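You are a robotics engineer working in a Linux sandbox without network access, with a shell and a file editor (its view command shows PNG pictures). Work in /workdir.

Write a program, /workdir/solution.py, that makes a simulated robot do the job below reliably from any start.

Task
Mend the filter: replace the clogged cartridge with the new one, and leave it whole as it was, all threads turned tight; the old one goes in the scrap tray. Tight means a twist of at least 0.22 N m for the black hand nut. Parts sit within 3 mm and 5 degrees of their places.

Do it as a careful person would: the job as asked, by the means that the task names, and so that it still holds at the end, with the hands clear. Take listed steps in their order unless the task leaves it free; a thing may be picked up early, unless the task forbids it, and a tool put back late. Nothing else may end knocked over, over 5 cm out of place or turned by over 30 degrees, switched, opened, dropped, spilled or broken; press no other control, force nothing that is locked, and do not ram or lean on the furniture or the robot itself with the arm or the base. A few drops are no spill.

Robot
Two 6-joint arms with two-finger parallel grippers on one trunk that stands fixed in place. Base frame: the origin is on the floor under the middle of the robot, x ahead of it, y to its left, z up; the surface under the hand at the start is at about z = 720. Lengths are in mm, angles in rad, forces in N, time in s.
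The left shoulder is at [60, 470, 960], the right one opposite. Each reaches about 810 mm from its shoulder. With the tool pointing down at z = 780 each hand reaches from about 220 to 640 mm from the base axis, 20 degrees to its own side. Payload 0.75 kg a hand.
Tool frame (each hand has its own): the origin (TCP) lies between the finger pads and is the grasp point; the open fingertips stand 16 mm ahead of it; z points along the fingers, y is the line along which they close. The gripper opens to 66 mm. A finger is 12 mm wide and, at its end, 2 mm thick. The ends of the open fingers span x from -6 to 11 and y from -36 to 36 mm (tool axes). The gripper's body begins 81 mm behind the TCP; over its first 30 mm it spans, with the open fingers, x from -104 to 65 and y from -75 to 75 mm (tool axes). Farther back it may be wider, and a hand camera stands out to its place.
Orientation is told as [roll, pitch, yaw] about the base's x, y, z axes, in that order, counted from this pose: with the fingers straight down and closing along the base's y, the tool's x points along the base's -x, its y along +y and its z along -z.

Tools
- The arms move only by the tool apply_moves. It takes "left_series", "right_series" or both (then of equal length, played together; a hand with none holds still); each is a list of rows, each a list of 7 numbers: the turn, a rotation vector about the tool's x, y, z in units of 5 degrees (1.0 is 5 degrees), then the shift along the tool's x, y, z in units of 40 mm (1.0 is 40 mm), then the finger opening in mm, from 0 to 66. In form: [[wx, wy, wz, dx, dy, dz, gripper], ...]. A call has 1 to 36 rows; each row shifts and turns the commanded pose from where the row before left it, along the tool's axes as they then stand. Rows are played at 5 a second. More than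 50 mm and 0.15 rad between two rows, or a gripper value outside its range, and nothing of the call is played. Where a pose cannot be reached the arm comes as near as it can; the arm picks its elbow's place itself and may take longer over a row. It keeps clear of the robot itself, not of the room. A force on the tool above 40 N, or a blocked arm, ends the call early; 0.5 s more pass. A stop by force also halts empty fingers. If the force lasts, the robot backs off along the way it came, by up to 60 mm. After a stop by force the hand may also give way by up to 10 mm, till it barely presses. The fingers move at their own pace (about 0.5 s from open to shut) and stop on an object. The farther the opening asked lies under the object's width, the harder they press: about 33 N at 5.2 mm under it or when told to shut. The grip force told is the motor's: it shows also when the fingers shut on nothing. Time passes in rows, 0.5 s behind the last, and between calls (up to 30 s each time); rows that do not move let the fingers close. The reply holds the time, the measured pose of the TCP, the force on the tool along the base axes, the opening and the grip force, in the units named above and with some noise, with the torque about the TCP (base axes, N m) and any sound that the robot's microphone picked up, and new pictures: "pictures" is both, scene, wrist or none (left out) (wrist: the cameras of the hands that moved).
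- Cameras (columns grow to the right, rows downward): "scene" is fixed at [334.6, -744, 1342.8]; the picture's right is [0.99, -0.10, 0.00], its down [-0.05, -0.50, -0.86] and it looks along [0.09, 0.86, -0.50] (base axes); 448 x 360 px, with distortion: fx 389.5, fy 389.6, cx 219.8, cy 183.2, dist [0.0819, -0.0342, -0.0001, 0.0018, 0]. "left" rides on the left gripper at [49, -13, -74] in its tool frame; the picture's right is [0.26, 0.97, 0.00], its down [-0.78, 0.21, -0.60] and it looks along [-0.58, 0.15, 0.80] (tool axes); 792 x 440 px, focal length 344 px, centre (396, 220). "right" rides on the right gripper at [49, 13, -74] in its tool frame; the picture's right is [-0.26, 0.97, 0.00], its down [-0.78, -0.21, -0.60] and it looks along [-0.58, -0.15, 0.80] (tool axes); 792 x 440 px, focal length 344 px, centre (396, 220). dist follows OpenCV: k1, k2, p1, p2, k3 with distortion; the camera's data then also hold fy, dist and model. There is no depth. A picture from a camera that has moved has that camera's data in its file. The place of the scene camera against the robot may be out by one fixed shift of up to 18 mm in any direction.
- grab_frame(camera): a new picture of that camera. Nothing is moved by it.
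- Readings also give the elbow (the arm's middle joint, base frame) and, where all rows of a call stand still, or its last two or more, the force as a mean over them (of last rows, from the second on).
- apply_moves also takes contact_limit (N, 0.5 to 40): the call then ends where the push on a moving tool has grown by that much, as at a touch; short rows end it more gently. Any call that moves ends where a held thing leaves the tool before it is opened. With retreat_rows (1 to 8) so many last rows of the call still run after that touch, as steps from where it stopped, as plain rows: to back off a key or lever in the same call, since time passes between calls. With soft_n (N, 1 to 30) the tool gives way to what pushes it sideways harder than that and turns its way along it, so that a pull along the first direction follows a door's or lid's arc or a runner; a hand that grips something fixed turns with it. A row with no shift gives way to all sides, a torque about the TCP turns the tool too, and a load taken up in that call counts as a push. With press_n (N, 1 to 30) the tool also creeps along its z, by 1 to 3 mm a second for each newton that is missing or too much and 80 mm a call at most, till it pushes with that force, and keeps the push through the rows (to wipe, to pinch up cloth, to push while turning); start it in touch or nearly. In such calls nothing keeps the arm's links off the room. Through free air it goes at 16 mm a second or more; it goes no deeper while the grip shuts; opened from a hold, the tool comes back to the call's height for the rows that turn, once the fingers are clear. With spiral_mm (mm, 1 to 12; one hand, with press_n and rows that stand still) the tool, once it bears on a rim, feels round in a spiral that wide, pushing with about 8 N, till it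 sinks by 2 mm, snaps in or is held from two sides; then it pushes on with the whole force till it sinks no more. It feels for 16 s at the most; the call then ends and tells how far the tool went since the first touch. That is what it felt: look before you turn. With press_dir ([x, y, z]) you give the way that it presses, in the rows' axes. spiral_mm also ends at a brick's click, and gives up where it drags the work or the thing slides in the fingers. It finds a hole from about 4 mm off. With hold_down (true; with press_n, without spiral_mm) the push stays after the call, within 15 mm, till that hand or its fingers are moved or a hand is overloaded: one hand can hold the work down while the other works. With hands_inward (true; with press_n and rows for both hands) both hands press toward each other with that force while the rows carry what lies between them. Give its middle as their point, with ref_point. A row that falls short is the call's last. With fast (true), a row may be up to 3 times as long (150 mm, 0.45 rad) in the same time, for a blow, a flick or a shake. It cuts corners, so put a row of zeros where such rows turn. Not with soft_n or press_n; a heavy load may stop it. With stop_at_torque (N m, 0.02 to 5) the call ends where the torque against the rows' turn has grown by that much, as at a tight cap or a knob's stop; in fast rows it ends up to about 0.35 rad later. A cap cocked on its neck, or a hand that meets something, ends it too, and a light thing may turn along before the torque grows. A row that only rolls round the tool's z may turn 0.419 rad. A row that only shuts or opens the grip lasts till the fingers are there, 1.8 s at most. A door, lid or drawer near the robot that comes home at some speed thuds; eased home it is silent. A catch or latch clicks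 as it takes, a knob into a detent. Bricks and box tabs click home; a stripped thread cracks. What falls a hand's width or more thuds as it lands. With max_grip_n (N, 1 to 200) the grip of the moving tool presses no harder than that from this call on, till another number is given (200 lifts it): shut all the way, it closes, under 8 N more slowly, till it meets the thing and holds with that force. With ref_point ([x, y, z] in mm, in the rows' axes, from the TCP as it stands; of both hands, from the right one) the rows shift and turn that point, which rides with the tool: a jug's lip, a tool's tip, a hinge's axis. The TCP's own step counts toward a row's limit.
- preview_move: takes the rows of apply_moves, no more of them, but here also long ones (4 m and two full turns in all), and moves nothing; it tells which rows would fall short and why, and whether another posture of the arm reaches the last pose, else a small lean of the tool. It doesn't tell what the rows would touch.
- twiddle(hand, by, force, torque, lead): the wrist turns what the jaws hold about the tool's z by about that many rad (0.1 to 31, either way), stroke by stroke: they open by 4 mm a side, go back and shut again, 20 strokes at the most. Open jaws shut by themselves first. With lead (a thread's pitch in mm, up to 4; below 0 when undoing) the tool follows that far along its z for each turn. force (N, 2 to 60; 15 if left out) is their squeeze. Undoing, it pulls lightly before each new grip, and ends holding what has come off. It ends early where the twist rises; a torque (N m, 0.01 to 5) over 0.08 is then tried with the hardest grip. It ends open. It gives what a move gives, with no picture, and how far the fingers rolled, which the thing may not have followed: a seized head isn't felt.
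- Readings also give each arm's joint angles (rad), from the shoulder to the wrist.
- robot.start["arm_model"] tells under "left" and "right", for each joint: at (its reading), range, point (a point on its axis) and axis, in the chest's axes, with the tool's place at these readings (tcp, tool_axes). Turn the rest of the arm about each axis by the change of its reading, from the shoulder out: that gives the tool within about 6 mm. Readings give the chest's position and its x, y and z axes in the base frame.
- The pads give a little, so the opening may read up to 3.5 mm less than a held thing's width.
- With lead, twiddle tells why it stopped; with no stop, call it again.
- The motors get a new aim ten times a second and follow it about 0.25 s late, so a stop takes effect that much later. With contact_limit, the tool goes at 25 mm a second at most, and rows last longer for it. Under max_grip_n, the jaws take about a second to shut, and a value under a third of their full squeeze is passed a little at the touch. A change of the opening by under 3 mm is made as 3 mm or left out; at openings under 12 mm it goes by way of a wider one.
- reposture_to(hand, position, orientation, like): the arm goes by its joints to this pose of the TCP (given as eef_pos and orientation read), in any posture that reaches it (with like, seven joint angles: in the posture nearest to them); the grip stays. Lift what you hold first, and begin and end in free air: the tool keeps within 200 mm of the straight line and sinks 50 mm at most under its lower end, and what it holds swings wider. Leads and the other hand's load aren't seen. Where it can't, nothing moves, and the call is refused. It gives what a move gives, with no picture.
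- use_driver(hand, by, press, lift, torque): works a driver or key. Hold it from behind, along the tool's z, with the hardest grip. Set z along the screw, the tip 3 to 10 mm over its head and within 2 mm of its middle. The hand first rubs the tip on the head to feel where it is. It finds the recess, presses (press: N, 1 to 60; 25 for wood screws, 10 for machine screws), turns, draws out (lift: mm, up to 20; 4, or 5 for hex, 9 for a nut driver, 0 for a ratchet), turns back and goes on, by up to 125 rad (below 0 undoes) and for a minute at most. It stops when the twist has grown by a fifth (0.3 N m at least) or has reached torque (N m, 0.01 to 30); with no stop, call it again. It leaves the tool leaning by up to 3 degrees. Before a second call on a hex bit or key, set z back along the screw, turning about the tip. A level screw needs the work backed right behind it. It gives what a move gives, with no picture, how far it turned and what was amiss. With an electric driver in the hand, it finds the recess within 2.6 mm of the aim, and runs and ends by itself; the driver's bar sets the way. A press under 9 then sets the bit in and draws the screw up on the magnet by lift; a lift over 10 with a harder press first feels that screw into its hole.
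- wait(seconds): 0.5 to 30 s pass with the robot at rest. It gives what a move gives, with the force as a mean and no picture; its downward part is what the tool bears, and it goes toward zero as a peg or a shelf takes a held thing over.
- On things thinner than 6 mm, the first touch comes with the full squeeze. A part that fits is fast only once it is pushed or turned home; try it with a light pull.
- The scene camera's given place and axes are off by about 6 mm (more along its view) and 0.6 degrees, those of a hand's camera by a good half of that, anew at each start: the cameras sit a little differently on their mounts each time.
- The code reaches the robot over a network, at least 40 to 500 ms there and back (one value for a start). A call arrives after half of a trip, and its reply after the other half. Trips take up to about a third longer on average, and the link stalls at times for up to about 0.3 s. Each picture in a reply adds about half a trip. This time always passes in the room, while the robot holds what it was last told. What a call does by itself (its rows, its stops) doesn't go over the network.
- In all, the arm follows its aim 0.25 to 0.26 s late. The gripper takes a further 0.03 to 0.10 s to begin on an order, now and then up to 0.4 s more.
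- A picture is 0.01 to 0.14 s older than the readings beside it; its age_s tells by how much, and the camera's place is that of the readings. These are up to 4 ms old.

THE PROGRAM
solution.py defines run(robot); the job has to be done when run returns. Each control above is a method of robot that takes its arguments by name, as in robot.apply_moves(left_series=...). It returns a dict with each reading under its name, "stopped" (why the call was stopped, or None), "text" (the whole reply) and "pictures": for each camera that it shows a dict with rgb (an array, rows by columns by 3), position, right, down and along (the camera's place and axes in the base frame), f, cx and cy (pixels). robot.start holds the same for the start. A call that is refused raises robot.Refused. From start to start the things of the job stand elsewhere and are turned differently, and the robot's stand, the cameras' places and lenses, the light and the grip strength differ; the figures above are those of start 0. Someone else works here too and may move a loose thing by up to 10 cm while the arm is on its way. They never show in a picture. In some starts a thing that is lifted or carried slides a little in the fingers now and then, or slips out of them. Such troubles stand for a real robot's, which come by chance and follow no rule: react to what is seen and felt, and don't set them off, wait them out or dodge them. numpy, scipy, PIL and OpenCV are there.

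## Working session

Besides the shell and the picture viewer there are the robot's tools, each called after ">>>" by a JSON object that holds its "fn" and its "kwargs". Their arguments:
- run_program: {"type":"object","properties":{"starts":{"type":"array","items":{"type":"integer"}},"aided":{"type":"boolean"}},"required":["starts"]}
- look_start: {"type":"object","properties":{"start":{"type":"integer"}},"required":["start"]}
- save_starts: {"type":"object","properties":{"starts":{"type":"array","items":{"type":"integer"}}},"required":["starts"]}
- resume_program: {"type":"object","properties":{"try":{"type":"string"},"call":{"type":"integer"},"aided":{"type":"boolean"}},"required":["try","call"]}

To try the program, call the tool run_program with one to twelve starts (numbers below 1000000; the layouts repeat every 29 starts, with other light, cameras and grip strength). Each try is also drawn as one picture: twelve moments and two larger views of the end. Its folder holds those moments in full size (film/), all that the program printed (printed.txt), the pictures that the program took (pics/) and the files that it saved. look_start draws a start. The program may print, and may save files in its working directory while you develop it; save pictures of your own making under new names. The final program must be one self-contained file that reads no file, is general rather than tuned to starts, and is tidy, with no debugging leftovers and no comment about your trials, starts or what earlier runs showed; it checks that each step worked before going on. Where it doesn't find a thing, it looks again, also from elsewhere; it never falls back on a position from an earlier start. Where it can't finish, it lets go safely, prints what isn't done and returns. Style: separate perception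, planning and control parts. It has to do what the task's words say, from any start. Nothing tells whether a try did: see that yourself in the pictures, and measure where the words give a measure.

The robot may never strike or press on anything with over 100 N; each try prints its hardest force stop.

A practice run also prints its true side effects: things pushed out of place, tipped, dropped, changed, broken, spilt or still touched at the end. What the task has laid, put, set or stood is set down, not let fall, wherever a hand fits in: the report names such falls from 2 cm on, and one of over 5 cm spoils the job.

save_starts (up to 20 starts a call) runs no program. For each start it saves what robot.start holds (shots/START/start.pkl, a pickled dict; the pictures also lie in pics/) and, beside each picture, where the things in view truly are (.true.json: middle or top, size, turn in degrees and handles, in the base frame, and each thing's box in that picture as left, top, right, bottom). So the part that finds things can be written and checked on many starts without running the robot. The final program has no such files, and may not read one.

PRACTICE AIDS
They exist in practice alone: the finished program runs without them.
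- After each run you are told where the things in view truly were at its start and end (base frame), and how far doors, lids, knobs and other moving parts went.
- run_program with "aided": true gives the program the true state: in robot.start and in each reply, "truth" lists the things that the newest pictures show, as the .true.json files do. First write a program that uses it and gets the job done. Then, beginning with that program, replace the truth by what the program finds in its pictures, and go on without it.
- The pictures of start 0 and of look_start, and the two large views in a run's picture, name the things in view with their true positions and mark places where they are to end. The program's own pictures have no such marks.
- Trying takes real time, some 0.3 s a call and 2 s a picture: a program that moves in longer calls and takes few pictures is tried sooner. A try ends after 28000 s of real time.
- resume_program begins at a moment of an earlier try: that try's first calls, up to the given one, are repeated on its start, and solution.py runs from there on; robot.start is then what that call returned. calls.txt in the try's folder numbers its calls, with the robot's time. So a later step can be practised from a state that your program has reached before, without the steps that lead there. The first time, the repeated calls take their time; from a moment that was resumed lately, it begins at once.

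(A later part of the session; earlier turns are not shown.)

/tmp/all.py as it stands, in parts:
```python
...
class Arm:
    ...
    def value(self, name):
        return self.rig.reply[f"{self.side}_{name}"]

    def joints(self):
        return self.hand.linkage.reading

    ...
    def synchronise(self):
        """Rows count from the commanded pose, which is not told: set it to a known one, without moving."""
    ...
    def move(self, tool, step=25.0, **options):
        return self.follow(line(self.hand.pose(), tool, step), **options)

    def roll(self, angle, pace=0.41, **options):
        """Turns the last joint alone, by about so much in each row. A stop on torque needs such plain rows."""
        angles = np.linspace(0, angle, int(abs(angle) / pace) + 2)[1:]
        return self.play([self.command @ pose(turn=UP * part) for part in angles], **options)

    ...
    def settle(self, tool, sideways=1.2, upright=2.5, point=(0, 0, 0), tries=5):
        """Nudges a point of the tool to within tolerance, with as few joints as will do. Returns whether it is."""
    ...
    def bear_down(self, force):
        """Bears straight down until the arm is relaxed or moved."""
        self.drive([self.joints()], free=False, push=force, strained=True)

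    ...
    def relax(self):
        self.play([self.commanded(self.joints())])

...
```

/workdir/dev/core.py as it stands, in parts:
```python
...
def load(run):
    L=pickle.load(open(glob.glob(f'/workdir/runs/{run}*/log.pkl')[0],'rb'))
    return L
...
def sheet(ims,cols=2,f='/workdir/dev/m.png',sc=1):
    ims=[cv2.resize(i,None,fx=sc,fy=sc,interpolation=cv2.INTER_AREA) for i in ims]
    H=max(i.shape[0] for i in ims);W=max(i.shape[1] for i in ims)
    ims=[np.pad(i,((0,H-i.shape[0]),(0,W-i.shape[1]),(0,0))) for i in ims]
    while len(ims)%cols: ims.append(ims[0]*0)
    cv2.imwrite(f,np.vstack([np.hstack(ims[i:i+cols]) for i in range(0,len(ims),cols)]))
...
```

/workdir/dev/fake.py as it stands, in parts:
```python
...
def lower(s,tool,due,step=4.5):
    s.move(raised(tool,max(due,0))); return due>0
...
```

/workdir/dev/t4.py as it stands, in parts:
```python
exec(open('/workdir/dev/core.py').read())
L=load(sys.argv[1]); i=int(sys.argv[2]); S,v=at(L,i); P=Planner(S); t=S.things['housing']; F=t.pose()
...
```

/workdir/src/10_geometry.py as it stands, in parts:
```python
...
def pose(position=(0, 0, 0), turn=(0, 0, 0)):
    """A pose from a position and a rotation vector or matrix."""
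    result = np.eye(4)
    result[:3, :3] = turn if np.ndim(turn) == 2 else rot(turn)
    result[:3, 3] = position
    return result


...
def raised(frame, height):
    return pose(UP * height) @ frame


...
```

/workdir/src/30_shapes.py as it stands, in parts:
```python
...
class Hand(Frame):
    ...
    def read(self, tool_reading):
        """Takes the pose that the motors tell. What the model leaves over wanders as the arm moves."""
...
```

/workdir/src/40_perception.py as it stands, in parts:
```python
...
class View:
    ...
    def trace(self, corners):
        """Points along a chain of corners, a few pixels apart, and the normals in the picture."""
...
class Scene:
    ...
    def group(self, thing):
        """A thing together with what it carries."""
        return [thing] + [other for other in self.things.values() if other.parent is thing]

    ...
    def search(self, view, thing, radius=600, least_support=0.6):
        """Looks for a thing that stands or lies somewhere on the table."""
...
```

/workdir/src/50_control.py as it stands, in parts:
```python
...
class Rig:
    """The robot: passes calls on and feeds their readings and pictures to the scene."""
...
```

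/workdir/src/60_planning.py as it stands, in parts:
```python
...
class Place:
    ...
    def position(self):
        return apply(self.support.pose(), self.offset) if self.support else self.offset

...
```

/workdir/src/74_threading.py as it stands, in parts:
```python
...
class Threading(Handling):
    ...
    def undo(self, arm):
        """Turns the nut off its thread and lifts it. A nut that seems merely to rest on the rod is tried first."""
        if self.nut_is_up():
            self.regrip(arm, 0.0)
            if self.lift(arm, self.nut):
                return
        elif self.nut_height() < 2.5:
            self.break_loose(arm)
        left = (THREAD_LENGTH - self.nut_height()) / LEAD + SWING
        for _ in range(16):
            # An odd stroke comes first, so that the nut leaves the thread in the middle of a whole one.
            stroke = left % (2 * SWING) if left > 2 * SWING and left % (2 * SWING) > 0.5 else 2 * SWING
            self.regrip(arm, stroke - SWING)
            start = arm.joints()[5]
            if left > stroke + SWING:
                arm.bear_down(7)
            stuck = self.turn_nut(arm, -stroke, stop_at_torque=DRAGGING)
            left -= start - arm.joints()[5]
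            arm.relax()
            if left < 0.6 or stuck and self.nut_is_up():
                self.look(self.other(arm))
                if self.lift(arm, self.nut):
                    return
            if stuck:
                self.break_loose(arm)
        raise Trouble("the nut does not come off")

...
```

>>> {"fn": "run_program", "kwargs": {"starts": [600112,600113,600114,600115,600116,600117,600118,600119,600120,600121,600122,600123]}}

```text
start 600112: the program ran to its end; ended at 880 s after 462 calls; force stops 0; side effects: none; picture: runs/055_start600112/film.png
truly, at the start (base frame, mm): water filter base middle [507.0, 69.0, 797.0], turned -136.0 degrees; new cartridge middle [561.0, -261.0, 770.0], turned 149.0 degrees; clear filter housing middle [531.0, 105.0, 805.0], turned -136.0 degrees; black hand nut middle [531.0, 105.0, 877.0], turned -136.0 degrees; clogged cartridge middle [531.0, 105.0, 804.0], turned -136.0 degrees; filter scrap top [610.0, 290.0, 724.0], turned -87.0 degrees; scrap tray middle [610.0, 290.0, 737.0], turned -87.0 degrees
truly, at the end (base frame, mm): water filter base middle [504.0, 70.0, 797.0], turned -132.0 degrees; new cartridge middle [526.0, 107.0, 804.0], turned -86.0 degrees; clear filter housing middle [527.0, 108.0, 805.0], turned -133.0 degrees; black hand nut middle [526.0, 108.0, 877.0], turned 57.0 degrees; clogged cartridge middle [613.0, 290.0, 774.0], turned -127.0 degrees; filter scrap top [610.0, 290.0, 724.0], turned -87.0 degrees
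The filter is mended.

start 600113: the program ran to its end; ended at 827 s after 422 calls; force stops 0; side effects: none; picture: runs/055_start600113/film.png
truly, at the start (base frame, mm): water filter base middle [359.0, -20.0, 797.0], turned -134.0 degrees; new cartridge middle [451.0, -216.0, 770.0], turned 165.0 degrees; clear filter housing middle [382.0, 17.0, 805.0], turned -134.0 degrees; black hand nut middle [382.0, 17.0, 877.0], turned -134.0 degrees; clogged cartridge middle [382.0, 17.0, 804.0], turned -134.0 degrees; filter scrap top [560.0, 190.0, 724.0], turned -87.0 degrees; scrap tray middle [560.0, 190.0, 737.0], turned -87.0 degrees
truly, at the end (base frame, mm): water filter base middle [360.0, -14.0, 797.0], turned -135.0 degrees; new cartridge middle [384.0, 22.0, 804.0], turned -172.0 degrees; clear filter housing middle [384.0, 22.0, 805.0], turned -144.0 degrees; black hand nut middle [384.0, 22.0, 877.0], turned 23.0 degrees; clogged cartridge middle [562.0, 189.0, 774.0], turned -89.0 degrees; filter scrap top [560.0, 190.0, 724.0], turned -87.0 degrees
The filter is mended.

start 600114: the program ran to its end; ended at 811 s after 415 calls; force stops 0; side effects: none; picture: runs/055_start600114/film.png
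truly, at the start (base frame, mm): water filter base middle [401.0, -185.0, 797.0], turned -116.0 degrees; new cartridge middle [536.0, -413.0, 770.0], turned 149.0 degrees; clear filter housing middle [412.0, -143.0, 805.0], turned -116.0 degrees; black hand nut middle [412.0, -143.0, 877.0], turned -116.0 degrees; clogged cartridge middle [412.0, -143.0, 804.0], turned -116.0 degrees; filter scrap top [510.0, 140.0, 724.0], turned -87.0 degrees; scrap tray middle [510.0, 140.0, 737.0], turned -87.0 degrees; leaflet middle [730.0, 4.0, 853.0], turned -82.0 degrees
truly, at the end (base frame, mm): water filter base middle [388.0, -168.0, 797.0], turned -130.0 degrees; new cartridge middle [408.0, -130.0, 804.0], turned 168.0 degrees; clear filter housing middle [408.0, -130.0, 805.0], turned -130.0 degrees; black hand nut middle [409.0, -130.0, 877.0], turned -2.0 degrees; clogged cartridge middle [513.0, 138.0, 774.0], turned -167.0 degrees; filter scrap top [510.0, 140.0, 724.0], turned -87.0 degrees; scrap tray middle [510.0, 140.0, 737.0], turned -87.0 degrees
The filter is mended.

start 600115: the program ran to its end; ended at 1039 s after 476 calls; force stops 0; side effects: none; picture: runs/055_start600115/film.png
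truly, at the start (base frame, mm): water filter base middle [441.0, 5.0, 797.0], turned -110.0 degrees; new cartridge middle [511.0, -210.0, 770.0], turned -101.0 degrees; clear filter housing middle [447.0, 49.0, 805.0], turned -110.0 degrees; black hand nut middle [447.0, 49.0, 877.0], turned -110.0 degrees; clogged cartridge middle [447.0, 49.0, 804.0], turned -110.0 degrees; filter scrap top [560.0, 290.0, 724.0], turned -87.0 degrees
truly, at the end (base frame, mm): water filter base middle [437.0, 4.0, 797.0], turned -107.0 degrees; new cartridge middle [442.0, 48.0, 804.0], turned -69.0 degrees; clear filter housing middle [441.0, 48.0, 805.0], turned -104.0 degrees; black hand nut middle [441.0, 48.0, 877.0], turned 60.0 degrees; clogged cartridge middle [564.0, 288.0, 774.0], turned -71.0 degrees; filter scrap top [560.0, 290.0, 724.0], turned -87.0 degrees; scrap tray middle [560.0, 290.0, 737.0], turned -87.0 degrees
The filter is mended.

start 600116: the program ran to its end; ended at 858 s after 433 calls; force stops 0; side effects: none; picture: runs/055_start600116/film.png
truly, at the start (base frame, mm): water filter base middle [396.0, -88.0, 797.0], turned -77.0 degrees; new cartridge middle [547.0, -131.0, 770.0], turned 50.0 degrees; clear filter housing middle [377.0, -48.0, 805.0], turned -77.0 degrees; black hand nut middle [377.0, -48.0, 877.0], turned -77.0 degrees; clogged cartridge middle [377.0, -48.0, 804.0], turned -77.0 degrees; filter scrap top [560.0, 240.0, 724.0], turned -87.0 degrees; scrap tray middle [560.0, 240.0, 737.0], turned -87.0 degrees
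truly, at the end (base frame, mm): water filter base middle [390.0, -87.0, 797.0], turned -79.0 degrees; new cartridge middle [374.0, -47.0, 804.0], turned 65.0 degrees; clear filter housing middle [373.0, -47.0, 805.0], turned -79.0 degrees; black hand nut middle [373.0, -47.0, 877.0], turned 36.0 degrees; clogged cartridge middle [563.0, 239.0, 774.0], turned -51.0 degrees; filter scrap top [560.0, 240.0, 724.0], turned -87.0 degrees; scrap tray middle [560.0, 240.0, 737.0], turned -87.0 degrees
Trouble: the old cartridge has slipped out of the fingers
The filter is mended.

start 600117: the program ran to its end; ended at 710 s after 408 calls; force stops 0; side effects: none; picture: runs/055_start600117/film.png
truly, at the start (base frame, mm): water filter base middle [361.0, -37.0, 797.0], turned -113.0 degrees; new cartridge middle [523.0, -115.0, 770.0], turned 85.0 degrees; clear filter housing middle [369.0, 6.0, 805.0], turned -113.0 degrees; black hand nut middle [369.0, 6.0, 877.0], turned -113.0 degrees; clogged cartridge middle [369.0, 6.0, 804.0], turned -113.0 degrees; filter scrap top [560.0, 90.0, 724.0], turned -87.0 degrees; scrap tray middle [560.0, 90.0, 737.0], turned -87.0 degrees
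truly, at the end (base frame, mm): water filter base middle [357.0, -35.0, 797.0], turned -112.0 degrees; new cartridge middle [365.0, 8.0, 804.0], turned 104.0 degrees; clear filter housing middle [365.0, 9.0, 805.0], turned -105.0 degrees; black hand nut middle [365.0, 8.0, 877.0], turned 15.0 degrees; clogged cartridge middle [566.0, 89.0, 774.0], turned -87.0 degrees; filter scrap top [560.0, 90.0, 724.0], turned -87.0 degrees
The filter is mended.

start 600118: the program ran to its end; ended at 765 s after 442 calls; force stops 0; side effects: none; picture: runs/055_start600118/film.png
truly, at the start (base frame, mm): water filter base middle [406.0, 13.0, 797.0], turned -126.0 degrees; new cartridge middle [532.0, -149.0, 770.0], turned -138.0 degrees; clear filter housing middle [423.0, 53.0, 805.0], turned -126.0 degrees; black hand nut middle [423.0, 53.0, 877.0], turned -126.0 degrees; clogged cartridge middle [423.0, 53.0, 804.0], turned -126.0 degrees; filter scrap top [560.0, 290.0, 724.0], turned -87.0 degrees; scrap tray middle [560.0, 290.0, 737.0], turned -87.0 degrees
truly, at the end (base frame, mm): water filter base middle [403.0, 18.0, 797.0], turned -127.0 degrees; new cartridge middle [421.0, 57.0, 804.0], turned -122.0 degrees; clear filter housing middle [421.0, 58.0, 805.0], turned -128.0 degrees; black hand nut middle [421.0, 58.0, 877.0], turned 15.0 degrees; clogged cartridge middle [561.0, 288.0, 774.0], turned -79.0 degrees; filter scrap top [560.0, 290.0, 724.0], turned -87.0 degrees; scrap tray middle [560.0, 290.0, 737.0], turned -87.0 degrees
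The filter is mended.

start 600119: the program ran to its end; ended at 747 s after 423 calls; force stops 0; side effects: none; picture: runs/055_start600119/film.png
truly, at the start (base frame, mm): water filter base middle [483.0, 7.0, 797.0], turned -61.0 degrees; new cartridge middle [289.0, -64.0, 770.0], turned -170.0 degrees; clear filter housing middle [454.0, 40.0, 805.0], turned -61.0 degrees; black hand nut middle [454.0, 40.0, 877.0], turned -61.0 degrees; clogged cartridge middle [454.0, 40.0, 804.0], turned -61.0 degrees; filter scrap top [510.0, 240.0, 724.0], turned -87.0 degrees; scrap tray middle [510.0, 240.0, 737.0], turned -87.0 degrees
truly, at the end (base frame, mm): water filter base middle [476.0, 7.0, 797.0], turned -64.0 degrees; new cartridge middle [449.0, 41.0, 804.0], turned -148.0 degrees; clear filter housing middle [449.0, 41.0, 805.0], turned -69.0 degrees; black hand nut middle [449.0, 41.0, 877.0], turned 134.0 degrees; clogged cartridge middle [514.0, 239.0, 774.0], turned -44.0 degrees; filter scrap top [510.0, 240.0, 724.0], turned -87.0 degrees; scrap tray middle [510.0, 240.0, 737.0], turned -87.0 degrees
The filter is mended.

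start 600120: the program ran to its end; ended at 2922 s after 730 calls; force stops 0; side effects: none; picture: runs/055_start600120/film.png
truly, at the start (base frame, mm): water filter base middle [354.0, -25.0, 797.0], turned -84.0 degrees; new cartridge middle [489.0, -20.0, 770.0], turned 130.0 degrees; clear filter housing middle [341.0, 17.0, 805.0], turned -84.0 degrees; black hand nut middle [341.0, 17.0, 877.0], turned -84.0 degrees; clogged cartridge middle [341.0, 17.0, 804.0], turned -84.0 degrees; filter scrap top [510.0, 240.0, 724.0], turned -87.0 degrees; scrap tray middle [510.0, 240.0, 737.0], turned -87.0 degrees
truly, at the end (base frame, mm): water filter base middle [356.0, -22.0, 797.0], turned -83.0 degrees; new cartridge middle [343.0, 19.0, 804.0], turned 139.0 degrees; clear filter housing middle [343.0, 18.0, 805.0], turned -91.0 degrees; black hand nut middle [328.0, 15.0, 881.0], turned -64.0 degrees; clogged cartridge middle [513.0, 239.0, 774.0], turned -47.0 degrees; filter scrap top [510.0, 240.0, 724.0], turned -87.0 degrees; scrap tray middle [510.0, 240.0, 737.0], turned -87.0 degrees
Trouble: the nut is not where the fingers have sought it
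Trouble: the nut cannot be reached where it seems to be
Trouble: the nut cannot be reached where it seems to be
Trouble: the nut cannot be reached where it seems to be
Trouble: the nut cannot be reached where it seems to be
Trouble: the nut cannot be reached where it seems to be
Trouble: the nut cannot be reached where it seems to be
Trouble: the nut cannot be found
Not done: do the nut up tight; put the filter back in its place; get the hands clear.

start 600121: the program ran to its end; ended at 801 s after 402 calls; force stops 0; side effects: none; picture: runs/055_start600121/film.png
truly, at the start (base frame, mm): water filter base middle [390.0, 3.0, 797.0], turned -67.0 degrees; new cartridge middle [609.0, -183.0, 770.0], turned -111.0 degrees; clear filter housing middle [365.0, 39.0, 805.0], turned -67.0 degrees; black hand nut middle [365.0, 39.0, 877.0], turned -67.0 degrees; clogged cartridge middle [365.0, 39.0, 804.0], turned -67.0 degrees; filter scrap top [510.0, 240.0, 724.0], turned -87.0 degrees; scrap tray middle [510.0, 240.0, 737.0], turned -87.0 degrees
truly, at the end (base frame, mm): water filter base middle [388.0, 8.0, 797.0], turned -70.0 degrees; new cartridge middle [365.0, 45.0, 804.0], turned -82.0 degrees; clear filter housing middle [365.0, 45.0, 805.0], turned -70.0 degrees; black hand nut middle [365.0, 46.0, 877.0], turned -43.0 degrees; clogged cartridge middle [513.0, 240.0, 774.0], turned -36.0 degrees; filter scrap top [510.0, 240.0, 724.0], turned -87.0 degrees; scrap tray middle [510.0, 240.0, 737.0], turned -87.0 degrees
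The filter is mended.

start 600122: the program ran to its end; ended at 918 s after 412 calls; force stops 0; side effects: none; picture: runs/055_start600122/film.png
truly, at the start (base frame, mm): water filter base middle [388.0, -113.0, 797.0], turned -107.0 degrees; new cartridge middle [519.0, -47.0, 770.0], turned -173.0 degrees; clear filter housing middle [392.0, -69.0, 805.0], turned -107.0 degrees; black hand nut middle [392.0, -69.0, 877.0], turned -107.0 degrees; clogged cartridge middle [392.0, -69.0, 804.0], turned -107.0 degrees; filter scrap top [560.0, 140.0, 724.0], turned -87.0 degrees; scrap tray middle [560.0, 140.0, 737.0], turned -87.0 degrees
truly, at the end (base frame, mm): water filter base middle [387.0, -105.0, 797.0], turned -105.0 degrees; new cartridge middle [390.0, -61.0, 804.0], turned -165.0 degrees; clear filter housing middle [390.0, -60.0, 805.0], turned -107.0 degrees; black hand nut middle [390.0, -61.0, 877.0], turned 25.0 degrees; clogged cartridge middle [562.0, 140.0, 774.0], turned -80.0 degrees
The filter is mended.

start 600123: the program ran to its end; ended at 795 s after 427 calls; force stops 0; side effects: none; picture: runs/055_start600123/film.png
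truly, at the start (base frame, mm): water filter base middle [541.0, -270.0, 797.0], turned -70.0 degrees; new cartridge middle [461.0, -4.0, 770.0], turned 34.0 degrees; clear filter housing middle [518.0, -232.0, 805.0], turned -70.0 degrees; black hand nut middle [518.0, -232.0, 877.0], turned -70.0 degrees; clogged cartridge middle [518.0, -232.0, 804.0], turned -70.0 degrees; filter scrap top [610.0, 90.0, 724.0], turned -87.0 degrees; scrap tray middle [610.0, 90.0, 737.0], turned -87.0 degrees
truly, at the end (base frame, mm): water filter base middle [536.0, -267.0, 797.0], turned -67.0 degrees; new cartridge middle [511.0, -232.0, 804.0], turned 38.0 degrees; clear filter housing middle [511.0, -232.0, 805.0], turned -62.0 degrees; black hand nut middle [511.0, -232.0, 877.0], turned 79.0 degrees; clogged cartridge middle [613.0, 89.0, 774.0], turned -33.0 degrees; filter scrap top [610.0, 90.0, 724.0], turned -87.0 degrees
The filter is mended.
```

View /workdir/runs/055_start600120/film.png

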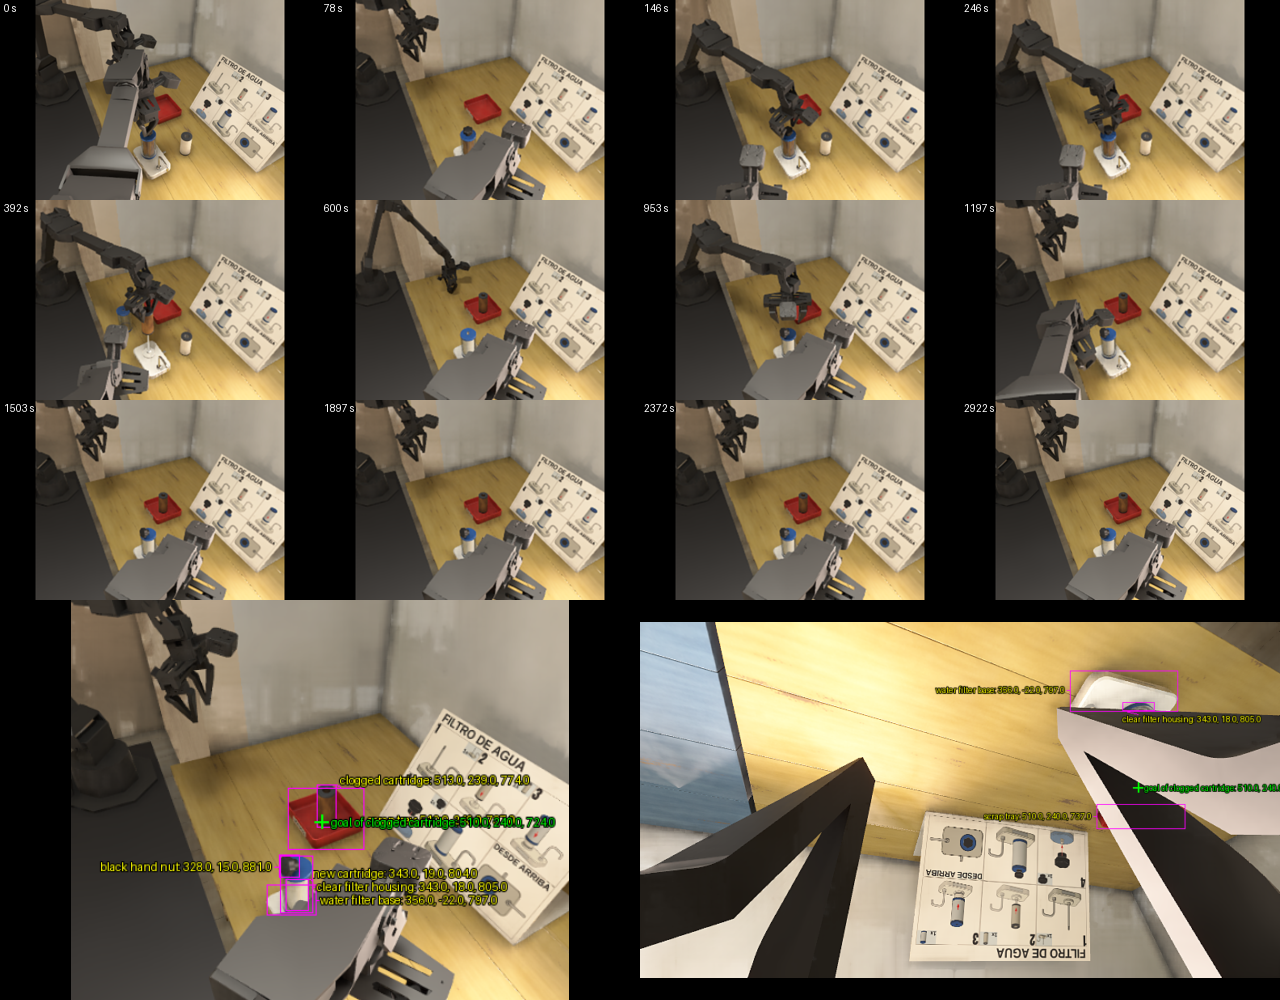

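```bash
cd /workdir && awk '{printf "%s:%s:%s ", $1, int($2), substr($4,1,1)}' runs/055_start600120/calls.txt | tr ' ' '\n' | sed -n 290,450p | tr '\n' ' '; echo; ls runs/055_start600120/pics | grep png | sed -n 85,135p | tr '\n' ' '; cat runs/055_start600120/pics/$(ls runs/055_start600120/pics | grep json | sed -n 100p)
```

```text
290:558:g 291:559:g 292:561:a 293:562:a 294:564:a 295:566:a 296:567:a 297:569:a 298:571:a 299:572:a 300:574:a 301:576:a 302:578:a 303:578:g 304:579:g 305:580:a 306:582:a 307:584:a 308:584:g 309:587:a 310:588:r 311:594:a 312:594:g 313:597:a 314:597:g 315:599:a 316:601:a 317:603:a 318:605:a 319:605:g 320:612:a 321:612:g 322:616:a 323:616:g 324:619:a 325:621:a 326:621:g 327:622:g 328:624:a 329:626:a 330:627:a 331:629:a 332:631:a 333:632:a 334:634:a 335:636:a 336:636:g 337:637:g 338:640:a 339:643:a 340:644:a 341:645:a 342:649:a 343:649:g 344:652:a 345:654:a 346:655:a 347:657:a 348:658:r 349:659:a 350:662:a 351:663:r 352:664:a 353:667:a 354:672:a 355:672:g 356:680:a 357:683:a 358:684:g 359:690:a 360:690:g 361:699:a 362:702:a 363:702:g 364:713:a 365:717:a 366:717:g 367:746:a 368:746:g 369:751:a 370:751:g 371:768:a 372:773:a 373:773:g 374:802:a 375:802:g 376:813:a 377:813:g 378:818:r 379:819:a 380:820:r 381:821:a 382:825:a 383:828:a 384:828:g 385:834:a 386:834:g 387:840:a 388:840:g 389:847:a 390:850:a 391:850:g 392:861:a 393:864:a 394:864:g 395:894:a 396:894:g 397:898:a 398:898:g 399:915:a 400:920:a 401:921:g 402:953:a 403:953:g 404:964:a 405:964:g 406:968:r 407:969:a 408:970:r 409:971:a 410:975:a 411:978:a 412:978:g 413:984:a 414:984:g 415:989:a 416:989:g 417:996:a 418:999:a 419:999:g 420:1009:a 421:1010:r 422:1013:a 423:1013:g 424:1041:a 425:1041:g 426:1046:a 427:1046:g 428:1065:a 429:1070:a 430:1070:g 431:1103:a 432:1104:g 433:1114:a 434:1115:g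 435:1118:r 436:1119:a 437:1120:r 438:1121:a 439:1125:a 440:1128:a 441:1128:g 442:1134:a 443:1134:g 444:1140:a 445:1140:g 446:1148:a 447:1149:r 448:1152:a 449:1152:g 450:1163:a 
328_left.png 329_right.png 342_left.png 343_right.png 347_left.png 351_left.png 353_left.png 359_left.png 361_left.png 363_right.png 366_left.png 367_right.png 377_left.png 378_right.png 384_left.png 397_left.png 400_right.png 402_right.png 405_left.png 409_right.png 412_right.png 414_right.png 417_left.png 420_left.png 422_left.png 429_right.png 431_right.png 433_right.png 437_left.png 440_right.png 443_right.png 445_right.png 448_left.png 451_left.png 453_left.png 460_right.png 462_right.png 464_right.png 467_left.png 472_right.png 474_right.png 476_right.png 480_left.png 482_left.png 484_left.png 492_right.png 494_right.png 496_right.png 500_left.png 503_right.png 506_right.png {"position": [169.5, 185.5, 1157.1], "right": [0.6959, 0.713, -0.0855], "down": [0.5925, -0.5029, 0.6292], "along": [0.4057, -0.4886, -0.7726], "f": 343.8, "cx": 396.0, "cy": 220.0, "age_s": 0.109}
```

```bash
cd /workdir && cat > dev/t6.py <<'E'
exec(open('/workdir/dev/core.py').read())
d=sys.argv[1]; X=np.array(eval(sys.argv[2]),float); ims=[]
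for n in sys.argv[3:]:
    f=glob.glob(f'/workdir/runs/{d}/pics/{n}_*.png')[0]; j=json.load(open(f[:-4]+'.json')); im=cv2.imread(f)
    R=np.array([j['right'],j['down'],j['along']]); p=R@(X-j['position']); c=p[:2]/p[2]*j['f']+[j['cx'],j['cy']]
    w=70*j['f']/p[2]; s=160/w; M=np.array([[s,0,160-c[0]*s],[0,s,160-c[1]*s]])
    z=cv2.warpAffine(im,M,(320,320),flags=cv2.INTER_CUBIC)[::-1,::-1].copy(); z=np.clip((z/255.)**.7*255,0,255).astype(np.uint8)
    cv2.putText(z,f.split('/')[-1][:-4],(3,14),0,.5,(0,255,255),1); ims.append(z)
sheet(ims,4)
E
python3 dev/t6.py 055_start600120 "(343,18,880)" 361 363 366 367 377 378 384 397
```

```text
(no output)
```

View /workdir/dev/m.png

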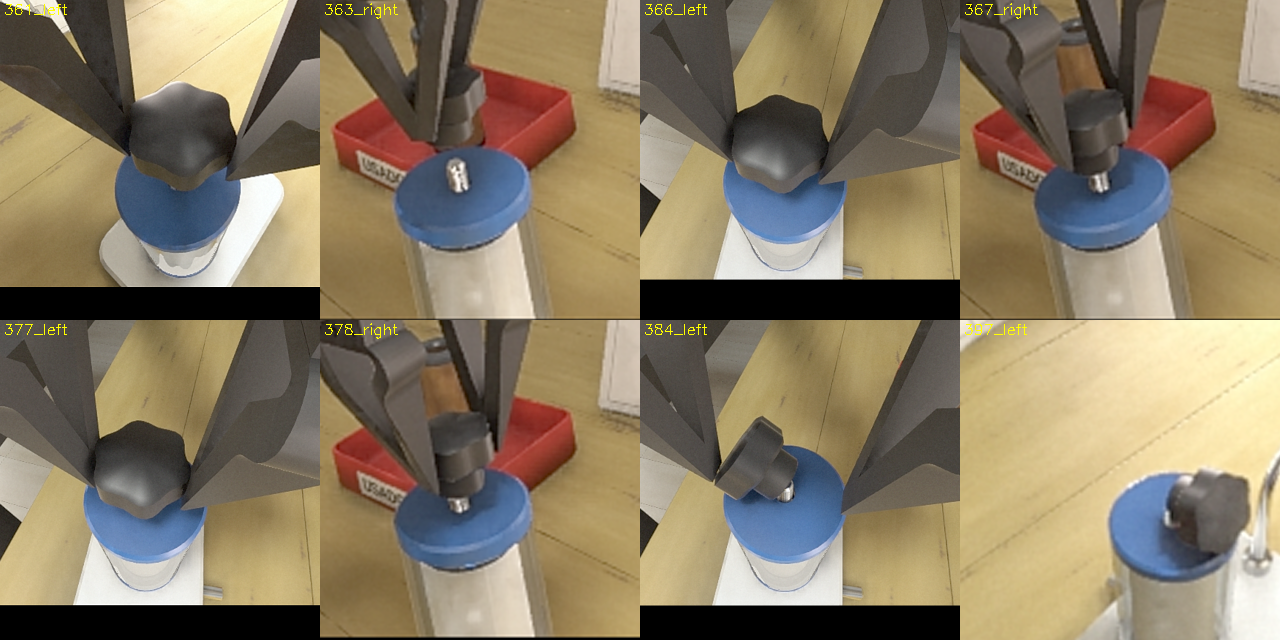

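```bash
cd /workdir && cat > solution.py <<'E'
import numpy as np
def run(robot):
    s=robot.start
    for c in ('right','left'):
        r=robot.grab_frame(camera=c)
        for t in r.get('truth',[]):
            if any(w in t['name'] for w in ('nut','housing','new')): print(c,{k:v for k,v in t.items() if k not in('box',)})
    r=robot.wait(seconds=0.5)
    print({k:v for k,v in r.items() if k.startswith('left')})
E
```

```text
(no output)
```

>>> {"fn": "resume_program", "kwargs": {"try": "055_start600120", "call": 335, "aided": true}}

```text
start 600120: the program ran to its end; ended at 638 s after 3 calls; force stops 0; side effects: filter nut is still touched; picture: runs/056_start600120/film.png
truly, at the start (base frame, mm): water filter base middle [354.0, -25.0, 797.0], turned -84.0 degrees; new cartridge middle [489.0, -20.0, 770.0], turned 130.0 degrees; clear filter housing middle [341.0, 17.0, 805.0], turned -84.0 degrees; black hand nut middle [341.0, 17.0, 877.0], turned -84.0 degrees; clogged cartridge middle [341.0, 17.0, 804.0], turned -84.0 degrees; filter scrap top [510.0, 240.0, 724.0], turned -87.0 degrees; scrap tray middle [510.0, 240.0, 737.0], turned -87.0 degrees
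truly, at the end (base frame, mm): water filter base middle [356.0, -22.0, 797.0], turned -83.0 degrees; new cartridge middle [342.0, 19.0, 804.0], turned 139.0 degrees; clear filter housing middle [343.0, 18.0, 805.0], turned -91.0 degrees; black hand nut middle [342.0, 16.0, 887.0], turned 81.0 degrees; clogged cartridge middle [513.0, 239.0, 774.0], turned -47.0 degrees; scrap tray middle [510.0, 240.0, 737.0], turned -87.0 degrees; leaflet middle [759.0, -1.0, 853.0], turned -84.0 degrees
right {'name': 'new cartridge', 'centre': [342.0, 19.0, 804.0], 'size': [44.0, 44.0, 100.0], 'yaw': 139.0, 'tilt': 0, 'foot_top_z': [754.0, 854.0]}
right {'name': 'clear filter housing', 'centre': [343.0, 18.0, 805.0], 'size': [60.0, 60.0, 118.0], 'yaw': -91.0, 'tilt': 0, 'foot_top_z': [746.0, 864.0]}
right {'name': 'black hand nut', 'centre': [342.0, 16.0, 887.0], 'size': [37.0, 37.0, 26.0], 'yaw': 81.0, 'tilt': 1, 'foot_top_z': [874.0, 900.0]}
left {'name': 'new cartridge', 'centre': [342.0, 19.0, 804.0], 'size': [44.0, 44.0, 100.0], 'yaw': 139.0, 'tilt': 0, 'foot_top_z': [754.0, 854.0]}
left {'name': 'clear filter housing', 'centre': [343.0, 18.0, 805.0], 'size': [60.0, 60.0, 118.0], 'yaw': -91.0, 'tilt': 0, 'foot_top_z': [746.0, 864.0]}
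left {'name': 'black hand nut', 'centre': [342.0, 16.0, 887.0], 'size': [37.0, 37.0, 26.0], 'yaw': 81.0, 'tilt': 1, 'foot_top_z': [874.0, 901.0]}
{'left_eef_pos': [337.8, 14.5, 903.9], 'left_orientation': [0.059, 0.077, 1.602], 'left_ft_force': [-0.3, 0.6, -1.7], 'left_mean force': [-0.44, -0.02, -1.62], 'left_wrist_torque': [-0.05, -0.08, 0.03], 'left_finger_gap': 35.0, 'left_finger_force': 31.8, 'left_joint angles': [0.99, 0.663, 0.0, 1.098, 0.094, 1.346, 2.569], 'left_elbow': [187.2, 276.0, 1159.9]}
```

```bash
cd /workdir && cp bak/final_1230e.py solution.py
```

```text
(no output)
```

```bash
cd /workdir && export OMP_NUM_THREADS=1 && cat > dev/t7.py <<'E'
import glob,re,numpy as np
np.set_printoptions(precision=1,suppress=True,linewidth=200)
rows=[]
for f in sorted(glob.glob('/workdir/runs/0[3-5]*/trace.txt')):
    L=open(f).read().split('\n')
    for i,l in enumerate(L):
        if '> height_over' in l and 'nut' in l:
            m=[re.search(r'\[nut\s+\[([^\]]*)\] lean ([\d.]+)',x) for x in L[i+1:i+3]]
            if not all(m): continue
            v=np.array(m[1].group(1).split(),float); nxt=next(x for x in L[i+3:] if '>' in x)
            fit=[re.findall(r'(\w+ (?:NO )?\d+ [\d.]+) [\d.]+',x) for x in L[i+1:i+3]]
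            print(f.split('/')[-2],L[i].split()[0],v-[0,0,151.6],m[1].group(2),'ACC' if 'run_down' in nxt or 'do_up' in nxt else 'rej',[[y for y in x if y[:3] in('nut','bas')][:3] for x in fit])
E
python3 dev/t7.py > /tmp/t7.txt; wc -l /tmp/t7.txt; python3 - <<'E'
import re,numpy as np
A=[(l.split()[0],np.array(re.search(r'\[([^\]]*)\]',l).group(1).split(),float),'ACC' in l) for l in open('/tmp/t7.txt')]
for acc in (True,False):
    Z=np.array([v for _,v,a in A if a==acc]); print(acc,len(Z),np.sort(Z[:,2]).round(1).tolist(),'lat',np.sort(np.hypot(*Z[:,:2].T)).round(1).tolist())
E
grep rej /tmp/t7.txt | cut -c1-170 | head -20; tail -8 /tmp/t7.txt | cut -c1-170
```

```text
86 /tmp/t7.txt
True 73 [-0.9, -0.8, -0.7, -0.7, -0.6, -0.6, -0.6, -0.6, -0.5, -0.5, -0.4, -0.4, -0.4, -0.4, -0.4, -0.3, -0.3, -0.2, -0.2, -0.2, -0.2, -0.2, -0.1, -0.1, -0.1, -0.1, -0.1, -0.1, -0.1, 0.0, 0.0, 0.0, 0.0, 0.0, 0.0, 0.1, 0.1, 0.2, 0.2, 0.3, 0.3, 0.3, 0.3, 0.4, 0.4, 0.4, 0.4, 0.4, 0.4, 0.4, 0.5, 0.5, 0.5, 0.5, 0.6, 0.6, 0.6, 0.6, 0.6, 0.6, 0.8, 0.9, 0.9, 1.0, 1.0, 1.0, 1.1, 1.1, 1.1, 1.1, 1.3, 1.4, 1.6] lat [0.1, 0.1, 0.2, 0.2, 0.3, 0.3, 0.3, 0.3, 0.3, 0.3, 0.3, 0.4, 0.4, 0.4, 0.4, 0.5, 0.5, 0.5, 0.5, 0.6, 0.6, 0.6, 0.6, 0.6, 0.6, 0.7, 0.7, 0.7, 0.7, 0.8, 0.8, 0.8, 0.8, 0.8, 0.8, 0.8, 0.9, 0.9, 0.9, 0.9, 0.9, 0.9, 0.9, 0.9, 0.9, 0.9, 0.9, 0.9, 1.0, 1.0, 1.0, 1.1, 1.1, 1.1, 1.1, 1.1, 1.1, 1.1, 1.2, 1.2, 1.2, 1.2, 1.3, 1.3, 1.3, 1.3, 1.3, 1.4, 1.5, 1.5, 1.8, 1.9, 3.9]
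False 13 [2.2, 2.6, 2.7, 2.7, 3.1, 3.5, 3.7, 3.7, 3.7, 3.8, 3.9, 5.4, 5.7] lat [1.0, 1.2, 1.2, 2.2, 2.5, 2.6, 3.0, 3.6, 4.1, 4.4, 5.1, 6.6, 7.2]
041_start3006 #428 [-1.  -2.4  2.7] 0.3 rej [['base 286 0.91', 'nut 99 0.53', 'nut NO 97 0.57'], ['base 61 0.82']]
048_start2004 #381 [-0.3  2.5  3.8] 0.5 rej [['base 317 0.98', 'nut 104 0.69', 'nut NO 108 0.69'], ['base 45 0.60', 'base NO 45 0.57']]
048_start2004 #392 [-0.1  1.   3.9] 0.3 rej [['base 309 0.99', 'nut 107 0.68', 'nut NO 109 0.67'], ['base 49 0.56', 'base NO 49 0.58']]
048_start2004 #404 [-1.  -0.6  3.5] 0.7 rej [['base 312 0.97', 'nut 108 0.75'], ['base 50 0.56', 'base NO 51 0.55']]
048_start2004 #416 [-3.  -0.4  2.7] 0.5 rej [['base 321 0.97', 'nut 106 0.75'], ['base 48 0.55', 'base NO 45 0.56']]
048_start2004 #427 [-1.   0.6  3.7] 0.3 rej [['base 313 0.98', 'nut 106 0.75'], ['base 46 0.53', 'base NO 46 0.53']]
048_start2004 #439 [-0.2 -2.2  3.7] 0.3 rej [['base 297 0.99', 'nut 105 0.72'], ['base 49 0.53', 'base NO 49 0.56']]
048_start2004 #450 [5.4 4.7 5.7] 0.8 rej [['base 298 1.00', 'nut 105 0.72'], ['base 49 0.51', 'base NO 50 0.55']]
048_start2004 #461 [-3.4  1.2  3.7] 0.3 rej [['base 321 0.98', 'nut 105 0.81'], ['base 46 0.54', 'base NO 47 0.57']]
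048_start2004 #473 [-3.7 -2.4  3.1] 0.3 rej [['base 305 0.98', 'nut 104 0.85'], ['base 51 0.54', 'base NO 50 0.55']]
048_start2004 #484 [ 4.  -0.9  5.4] 0.4 rej [['base 289 0.99', 'nut 100 0.72'], ['base 50 0.54', 'base NO 48 0.57']]
048_start2005 #323 [ 4.  -3.2  2.6] 0.6 rej [['base 285 0.86', 'nut 86 0.84'], ['base 47 0.87']]
049_start4020 #346 [ 4.7 -4.6  2.2] 0.5 rej [['base 233 0.79', 'nut 80 0.84'], ['base 53 0.79']]
049_start4019 #323 [ 0.8 -0.2  0.4] 0.3 ACC [['base 313 0.86', 'nut 97 0.77'], ['base 47 0.74']]
049_start4020 #346 [ 4.7 -4.6  2.2] 0.5 rej [['base 233 0.79', 'nut 80 0.84'], ['base 53 0.79']]
049_start4020 #354 [ 0.7 -0.6 -0.1] 0.1 ACC [['base 270 0.85', 'nut 85 0.76'], ['base 51 0.80']]
049_start4021 #338 [0.2 0.4 0.5] 0.1 ACC [['base 225 0.81', 'nut 96 0.71'], ['base 51 0.84']]
049_start4022 #355 [ 0.3  0.1 -0.1] 0.2 ACC [['base 293 0.88', 'nut 95 0.79'], ['base 55 0.87', 'nut NO 16 0.76', 'nut NO 16 0.76']]
049_start4023 #331 [ 0.1  0.5 -0.2] 0.2 ACC [['base 266 0.83', 'nut 97 0.76'], ['base 52 0.80']]
051_start3011 #194 [ 0.2 -0.5 -0.3] 0.1 ACC [['base 278 0.84', 'nut 93 0.80'], ['base 45 0.80', 'nut NO 18 0.87', 'nut NO 18 0.87']]
053_start3023 #109 [0.3 0.1 0.3] 0.1 ACC [['base 234 0.83', 'nut 92 0.73'], ['base 50 0.78']]
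```

```bash
cd /workdir && export OMP_NUM_THREADS=1 && cat > dev/t8.py <<'E'
exec(open('/workdir/dev/core.py').read())
import re
for f in sorted(glob.glob('/workdir/runs/04[7-9]*/trace.txt')):
    T=open(f).read().split('\n'); n=[int(l.split()[0][1:]) for l in T if '> run_down' in l]
    if not n: continue
    L=pickle.load(open(f.replace('trace.txt','log.pkl'),'rb')); out=[]
    k=[i for i in range(n[0],min(len(L),n[0]+40)) if L[i][1].get('stop_at_torque')][:3]
    h=[x for x in L[k[0]][1] if x.endswith('_series')][0][:-7]
    z=lambda i:next(L[j][2][h+'_eef_pos'][2] for j in range(i,0,-1) if h+'_eef_pos' in L[j][2])
    print(f.split('/')[-2],' | '.join('%5.1f %5.1f %5.1f'%(z(i-1)-z(i-2),z(i)-z(i-1),z(i+1)-z(i)) for i in k),flush=True)
E
python3 dev/t8.py
```

```text
047_start4000  -0.2  -1.1   0.0 |  -0.3  -1.2   0.0 |  -0.2  -0.7   0.0
047_start4001  -0.1  -1.0   0.0 |  -0.1  -1.1   0.0 |   0.0  -1.4   0.0
047_start4002   0.0  -1.6   0.0 |   0.1  -1.2  -0.1 |   0.0  -1.5  -0.1
047_start4003  -0.1  -1.3   0.1 |  -0.1  -1.5   0.1 |  -0.1  -1.2   0.0
047_start4004  -0.2  -1.3   0.2 |  -0.2  -1.1   0.1 |  -0.1  -1.4   0.2
047_start4005  -0.2  -1.1   0.1 |  -0.1  -1.1   0.1 |  -0.1  -1.2   0.1
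047_start4006   0.0  -1.2   0.0 |   0.0  -1.4  -0.1 |   0.1  -1.0  -0.1
047_start4007  -0.2  -1.3   0.2 |  -0.2  -1.2   0.2 |  -0.4  -1.3   0.1
047_start4008  -1.0  -1.4   0.1 |  -0.1  -1.0   0.2 |  -0.1  -1.1   0.0
047_start4009  -0.1  -1.0   0.0 |  -0.1  -1.2   0.1 |  -0.1  -1.0  -0.1
047_start4010   0.0  -1.2   0.0 |  -0.1  -0.9  -0.1 |   0.0  -1.3   0.0
047_start4011  -0.1  -1.1   0.0 |   0.0  -1.1   0.1 |  -0.1  -0.9   0.0
048_start10   0.0  -2.1  -0.1 |   0.0  -1.1   0.0 |  -0.1  -1.3   0.0
048_start1022  -0.1  -0.2   0.0 |  -0.2  -1.1   0.0 |  -0.1  -0.8   0.0
048_start1025   0.0  -1.3   0.0 |   0.0  -1.2   0.0 |  -0.1  -1.0   0.0
048_start1029  -0.1  -1.4   0.0 |  -0.1  -1.2   0.1 |  -0.2  -1.1   0.1
048_start1042   0.0  -1.5   0.0 |  -0.1  -1.1  -0.1 |  -0.2  -1.3   0.0
048_start2004  -0.2  -1.5   0.1 |  -0.1  -1.2   0.0 |  -0.1  -1.9   0.2
048_start2005   0.0  -1.2   0.0 |  -0.1  -1.0   0.1 |   0.1  -1.3   0.0
048_start3004  -0.1  -2.0   0.0 |   0.0  -1.2   0.0 |   0.0  -0.8   0.1
049_start4012   0.0  -1.5   0.1 |   0.0  -1.2   0.0 |   0.0  -1.2   0.0
049_start4013  -0.3  -1.5   0.3 |  -0.2  -2.0   0.1 |  -0.5  -1.4   0.1
049_start4014  -0.1  -1.0   0.2 |  -0.2  -0.7   0.1 |  -0.2  -1.1   0.1
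049_start4015  -0.1  -1.2  -0.1 |  -0.1  -1.1   0.0 |   0.0  -1.6   0.0
049_start4016   0.0  -1.4   0.0 |  -0.1  -1.3   0.1 |  -0.1  -1.1   0.1
049_start4017  -0.1  -1.5   0.0 |   0.0  -1.7   0.1 |  -0.1  -1.3   0.0
049_start4018  -0.1  -1.7   0.1 |   0.0  -1.4   0.1 |  -0.1  -1.3   0.0
049_start4019   0.0  -1.5   0.0 |   0.0  -1.5   0.0 |   0.1  -1.4  -0.1
049_start4020  -0.2  -2.2   0.0 |  -0.3  -1.0   0.2 |  -0.1  -0.8   0.1
049_start4021  -0.1  -1.3   0.1 |  -0.2  -1.1   0.1 |  -0.2  -1.5   0.2
049_start4022   0.0  -1.0   0.1 |  -0.2  -1.0   0.0 |  -0.2  -0.8   0.1
049_start4023  -0.1  -1.2   0.1 |  -0.1  -1.1   0.1 |  -0.1  -1.3   0.2
```

```bash
cd /workdir && cat > dev/exp2.py <<'E'
def run(robot):
    rig=Rig(robot); a=rig.arms['left']; a.opening=0.0; a.synchronise()
    def tr():
        r=robot.grab_frame(camera='right'); T={t['name']:t for t in r['truth']}; n=T['black hand nut']; h=T['clear filter housing']
        return 'off %s z %s t%s hous %s t%s'%((np.array(n['centre'])-h['centre'])[:2].tolist(),n['foot_top_z'][0],n['tilt'],h['centre'],h['tilt'])
    z=lambda:a.hand.position()[2]
    T0=a.hand.pose()
    for k,d in enumerate([(0,0),(0,-1),(3,2),(-3,2),(0,5.5),(0,1),(0,2)]):
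        T=pose(np.r_[d,0])@T0
        if k:
            a.move(raised(T,10),12); a.settle(raised(T,10),0.7,2.5); a.lower(raised(T,-14),12)
        s=tr(); a.bear_down(7); z0=z(); st=a.roll(5.2,0.41,stop_at_torque=0.12); z1=z(); a.relax(); s2=tr()
        S=a.hand.pose(); a.move(raised(S,8),4,free=False); up=z()-S[2,3]; F=a.value('ft_force'); s3=tr()
        print(d,s,'| sank %.1f'%(z0-z1),bool(st),s2,'| up %.1f'%up,F,s3)
        if up<5:
            a.move(S,4,free=False); print('back',tr()); break
        a.move(raised(S,12),4,free=False); a.synchronise(); a.roll(-2.6-a.joints()[5])
E
cat src/*.py dev/exp2.py > solution.py
```

```text
(no output)
```

>>> {"fn": "resume_program", "kwargs": {"try": "055_start600120", "call": 335, "aided": true}}

```text
start 600120: the program ran to its end; ended at 676 s after 28 calls; force stops 0; side effects: filter nut is still touched; picture: runs/057_start600120/film.png
truly, at the start (base frame, mm): water filter base middle [354.0, -25.0, 797.0], turned -84.0 degrees; new cartridge middle [489.0, -20.0, 770.0], turned 130.0 degrees; clear filter housing middle [341.0, 17.0, 805.0], turned -84.0 degrees; black hand nut middle [341.0, 17.0, 877.0], turned -84.0 degrees; clogged cartridge middle [341.0, 17.0, 804.0], turned -84.0 degrees; filter scrap top [510.0, 240.0, 724.0], turned -87.0 degrees; scrap tray middle [510.0, 240.0, 737.0], turned -87.0 degrees
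truly, at the end (base frame, mm): water filter base middle [356.0, -22.0, 797.0], turned -83.0 degrees; new cartridge middle [342.0, 19.0, 804.0], turned 139.0 degrees; clear filter housing middle [343.0, 18.0, 805.0], turned -91.0 degrees; black hand nut middle [340.0, 10.0, 887.0], turned 143.0 degrees; clogged cartridge middle [513.0, 239.0, 774.0], turned -47.0 degrees; scrap tray middle [510.0, 240.0, 737.0], turned -87.0 degrees; leaflet middle [759.0, -1.0, 853.0], turned -84.0 degrees
(0, 0) off [-1.0, -2.0] z 874.0 t1 hous [343.0, 18.0, 805.0] t0 | sank -0.4 False off [-4.0, -5.0] z 874.0 t1 hous [343.0, 18.0, 805.0] t0 | up 7.1 [7.8, -10.7, 1.4] off [-4.0, -5.0] z 881.0 t1 hous [343.0, 18.0, 805.0] t0
(0, -1) off [0.0, -4.0] z 874.0 t1 hous [343.0, 18.0, 805.0] t0 | sank -0.1 False off [-4.0, -7.0] z 874.0 t1 hous [343.0, 18.0, 805.0] t0 | up 4.8 [-1.6, 3.7, -5.2] off [-4.0, -7.0] z 879.0 t1 hous [343.0, 18.0, 805.0] t0
back off [-3.0, -8.0] z 874.0 t2 hous [343.0, 18.0, 805.0] t0
```

```bash
cd /workdir && cp bak/final_1230e.py solution.py
```

```text
(no output)
```

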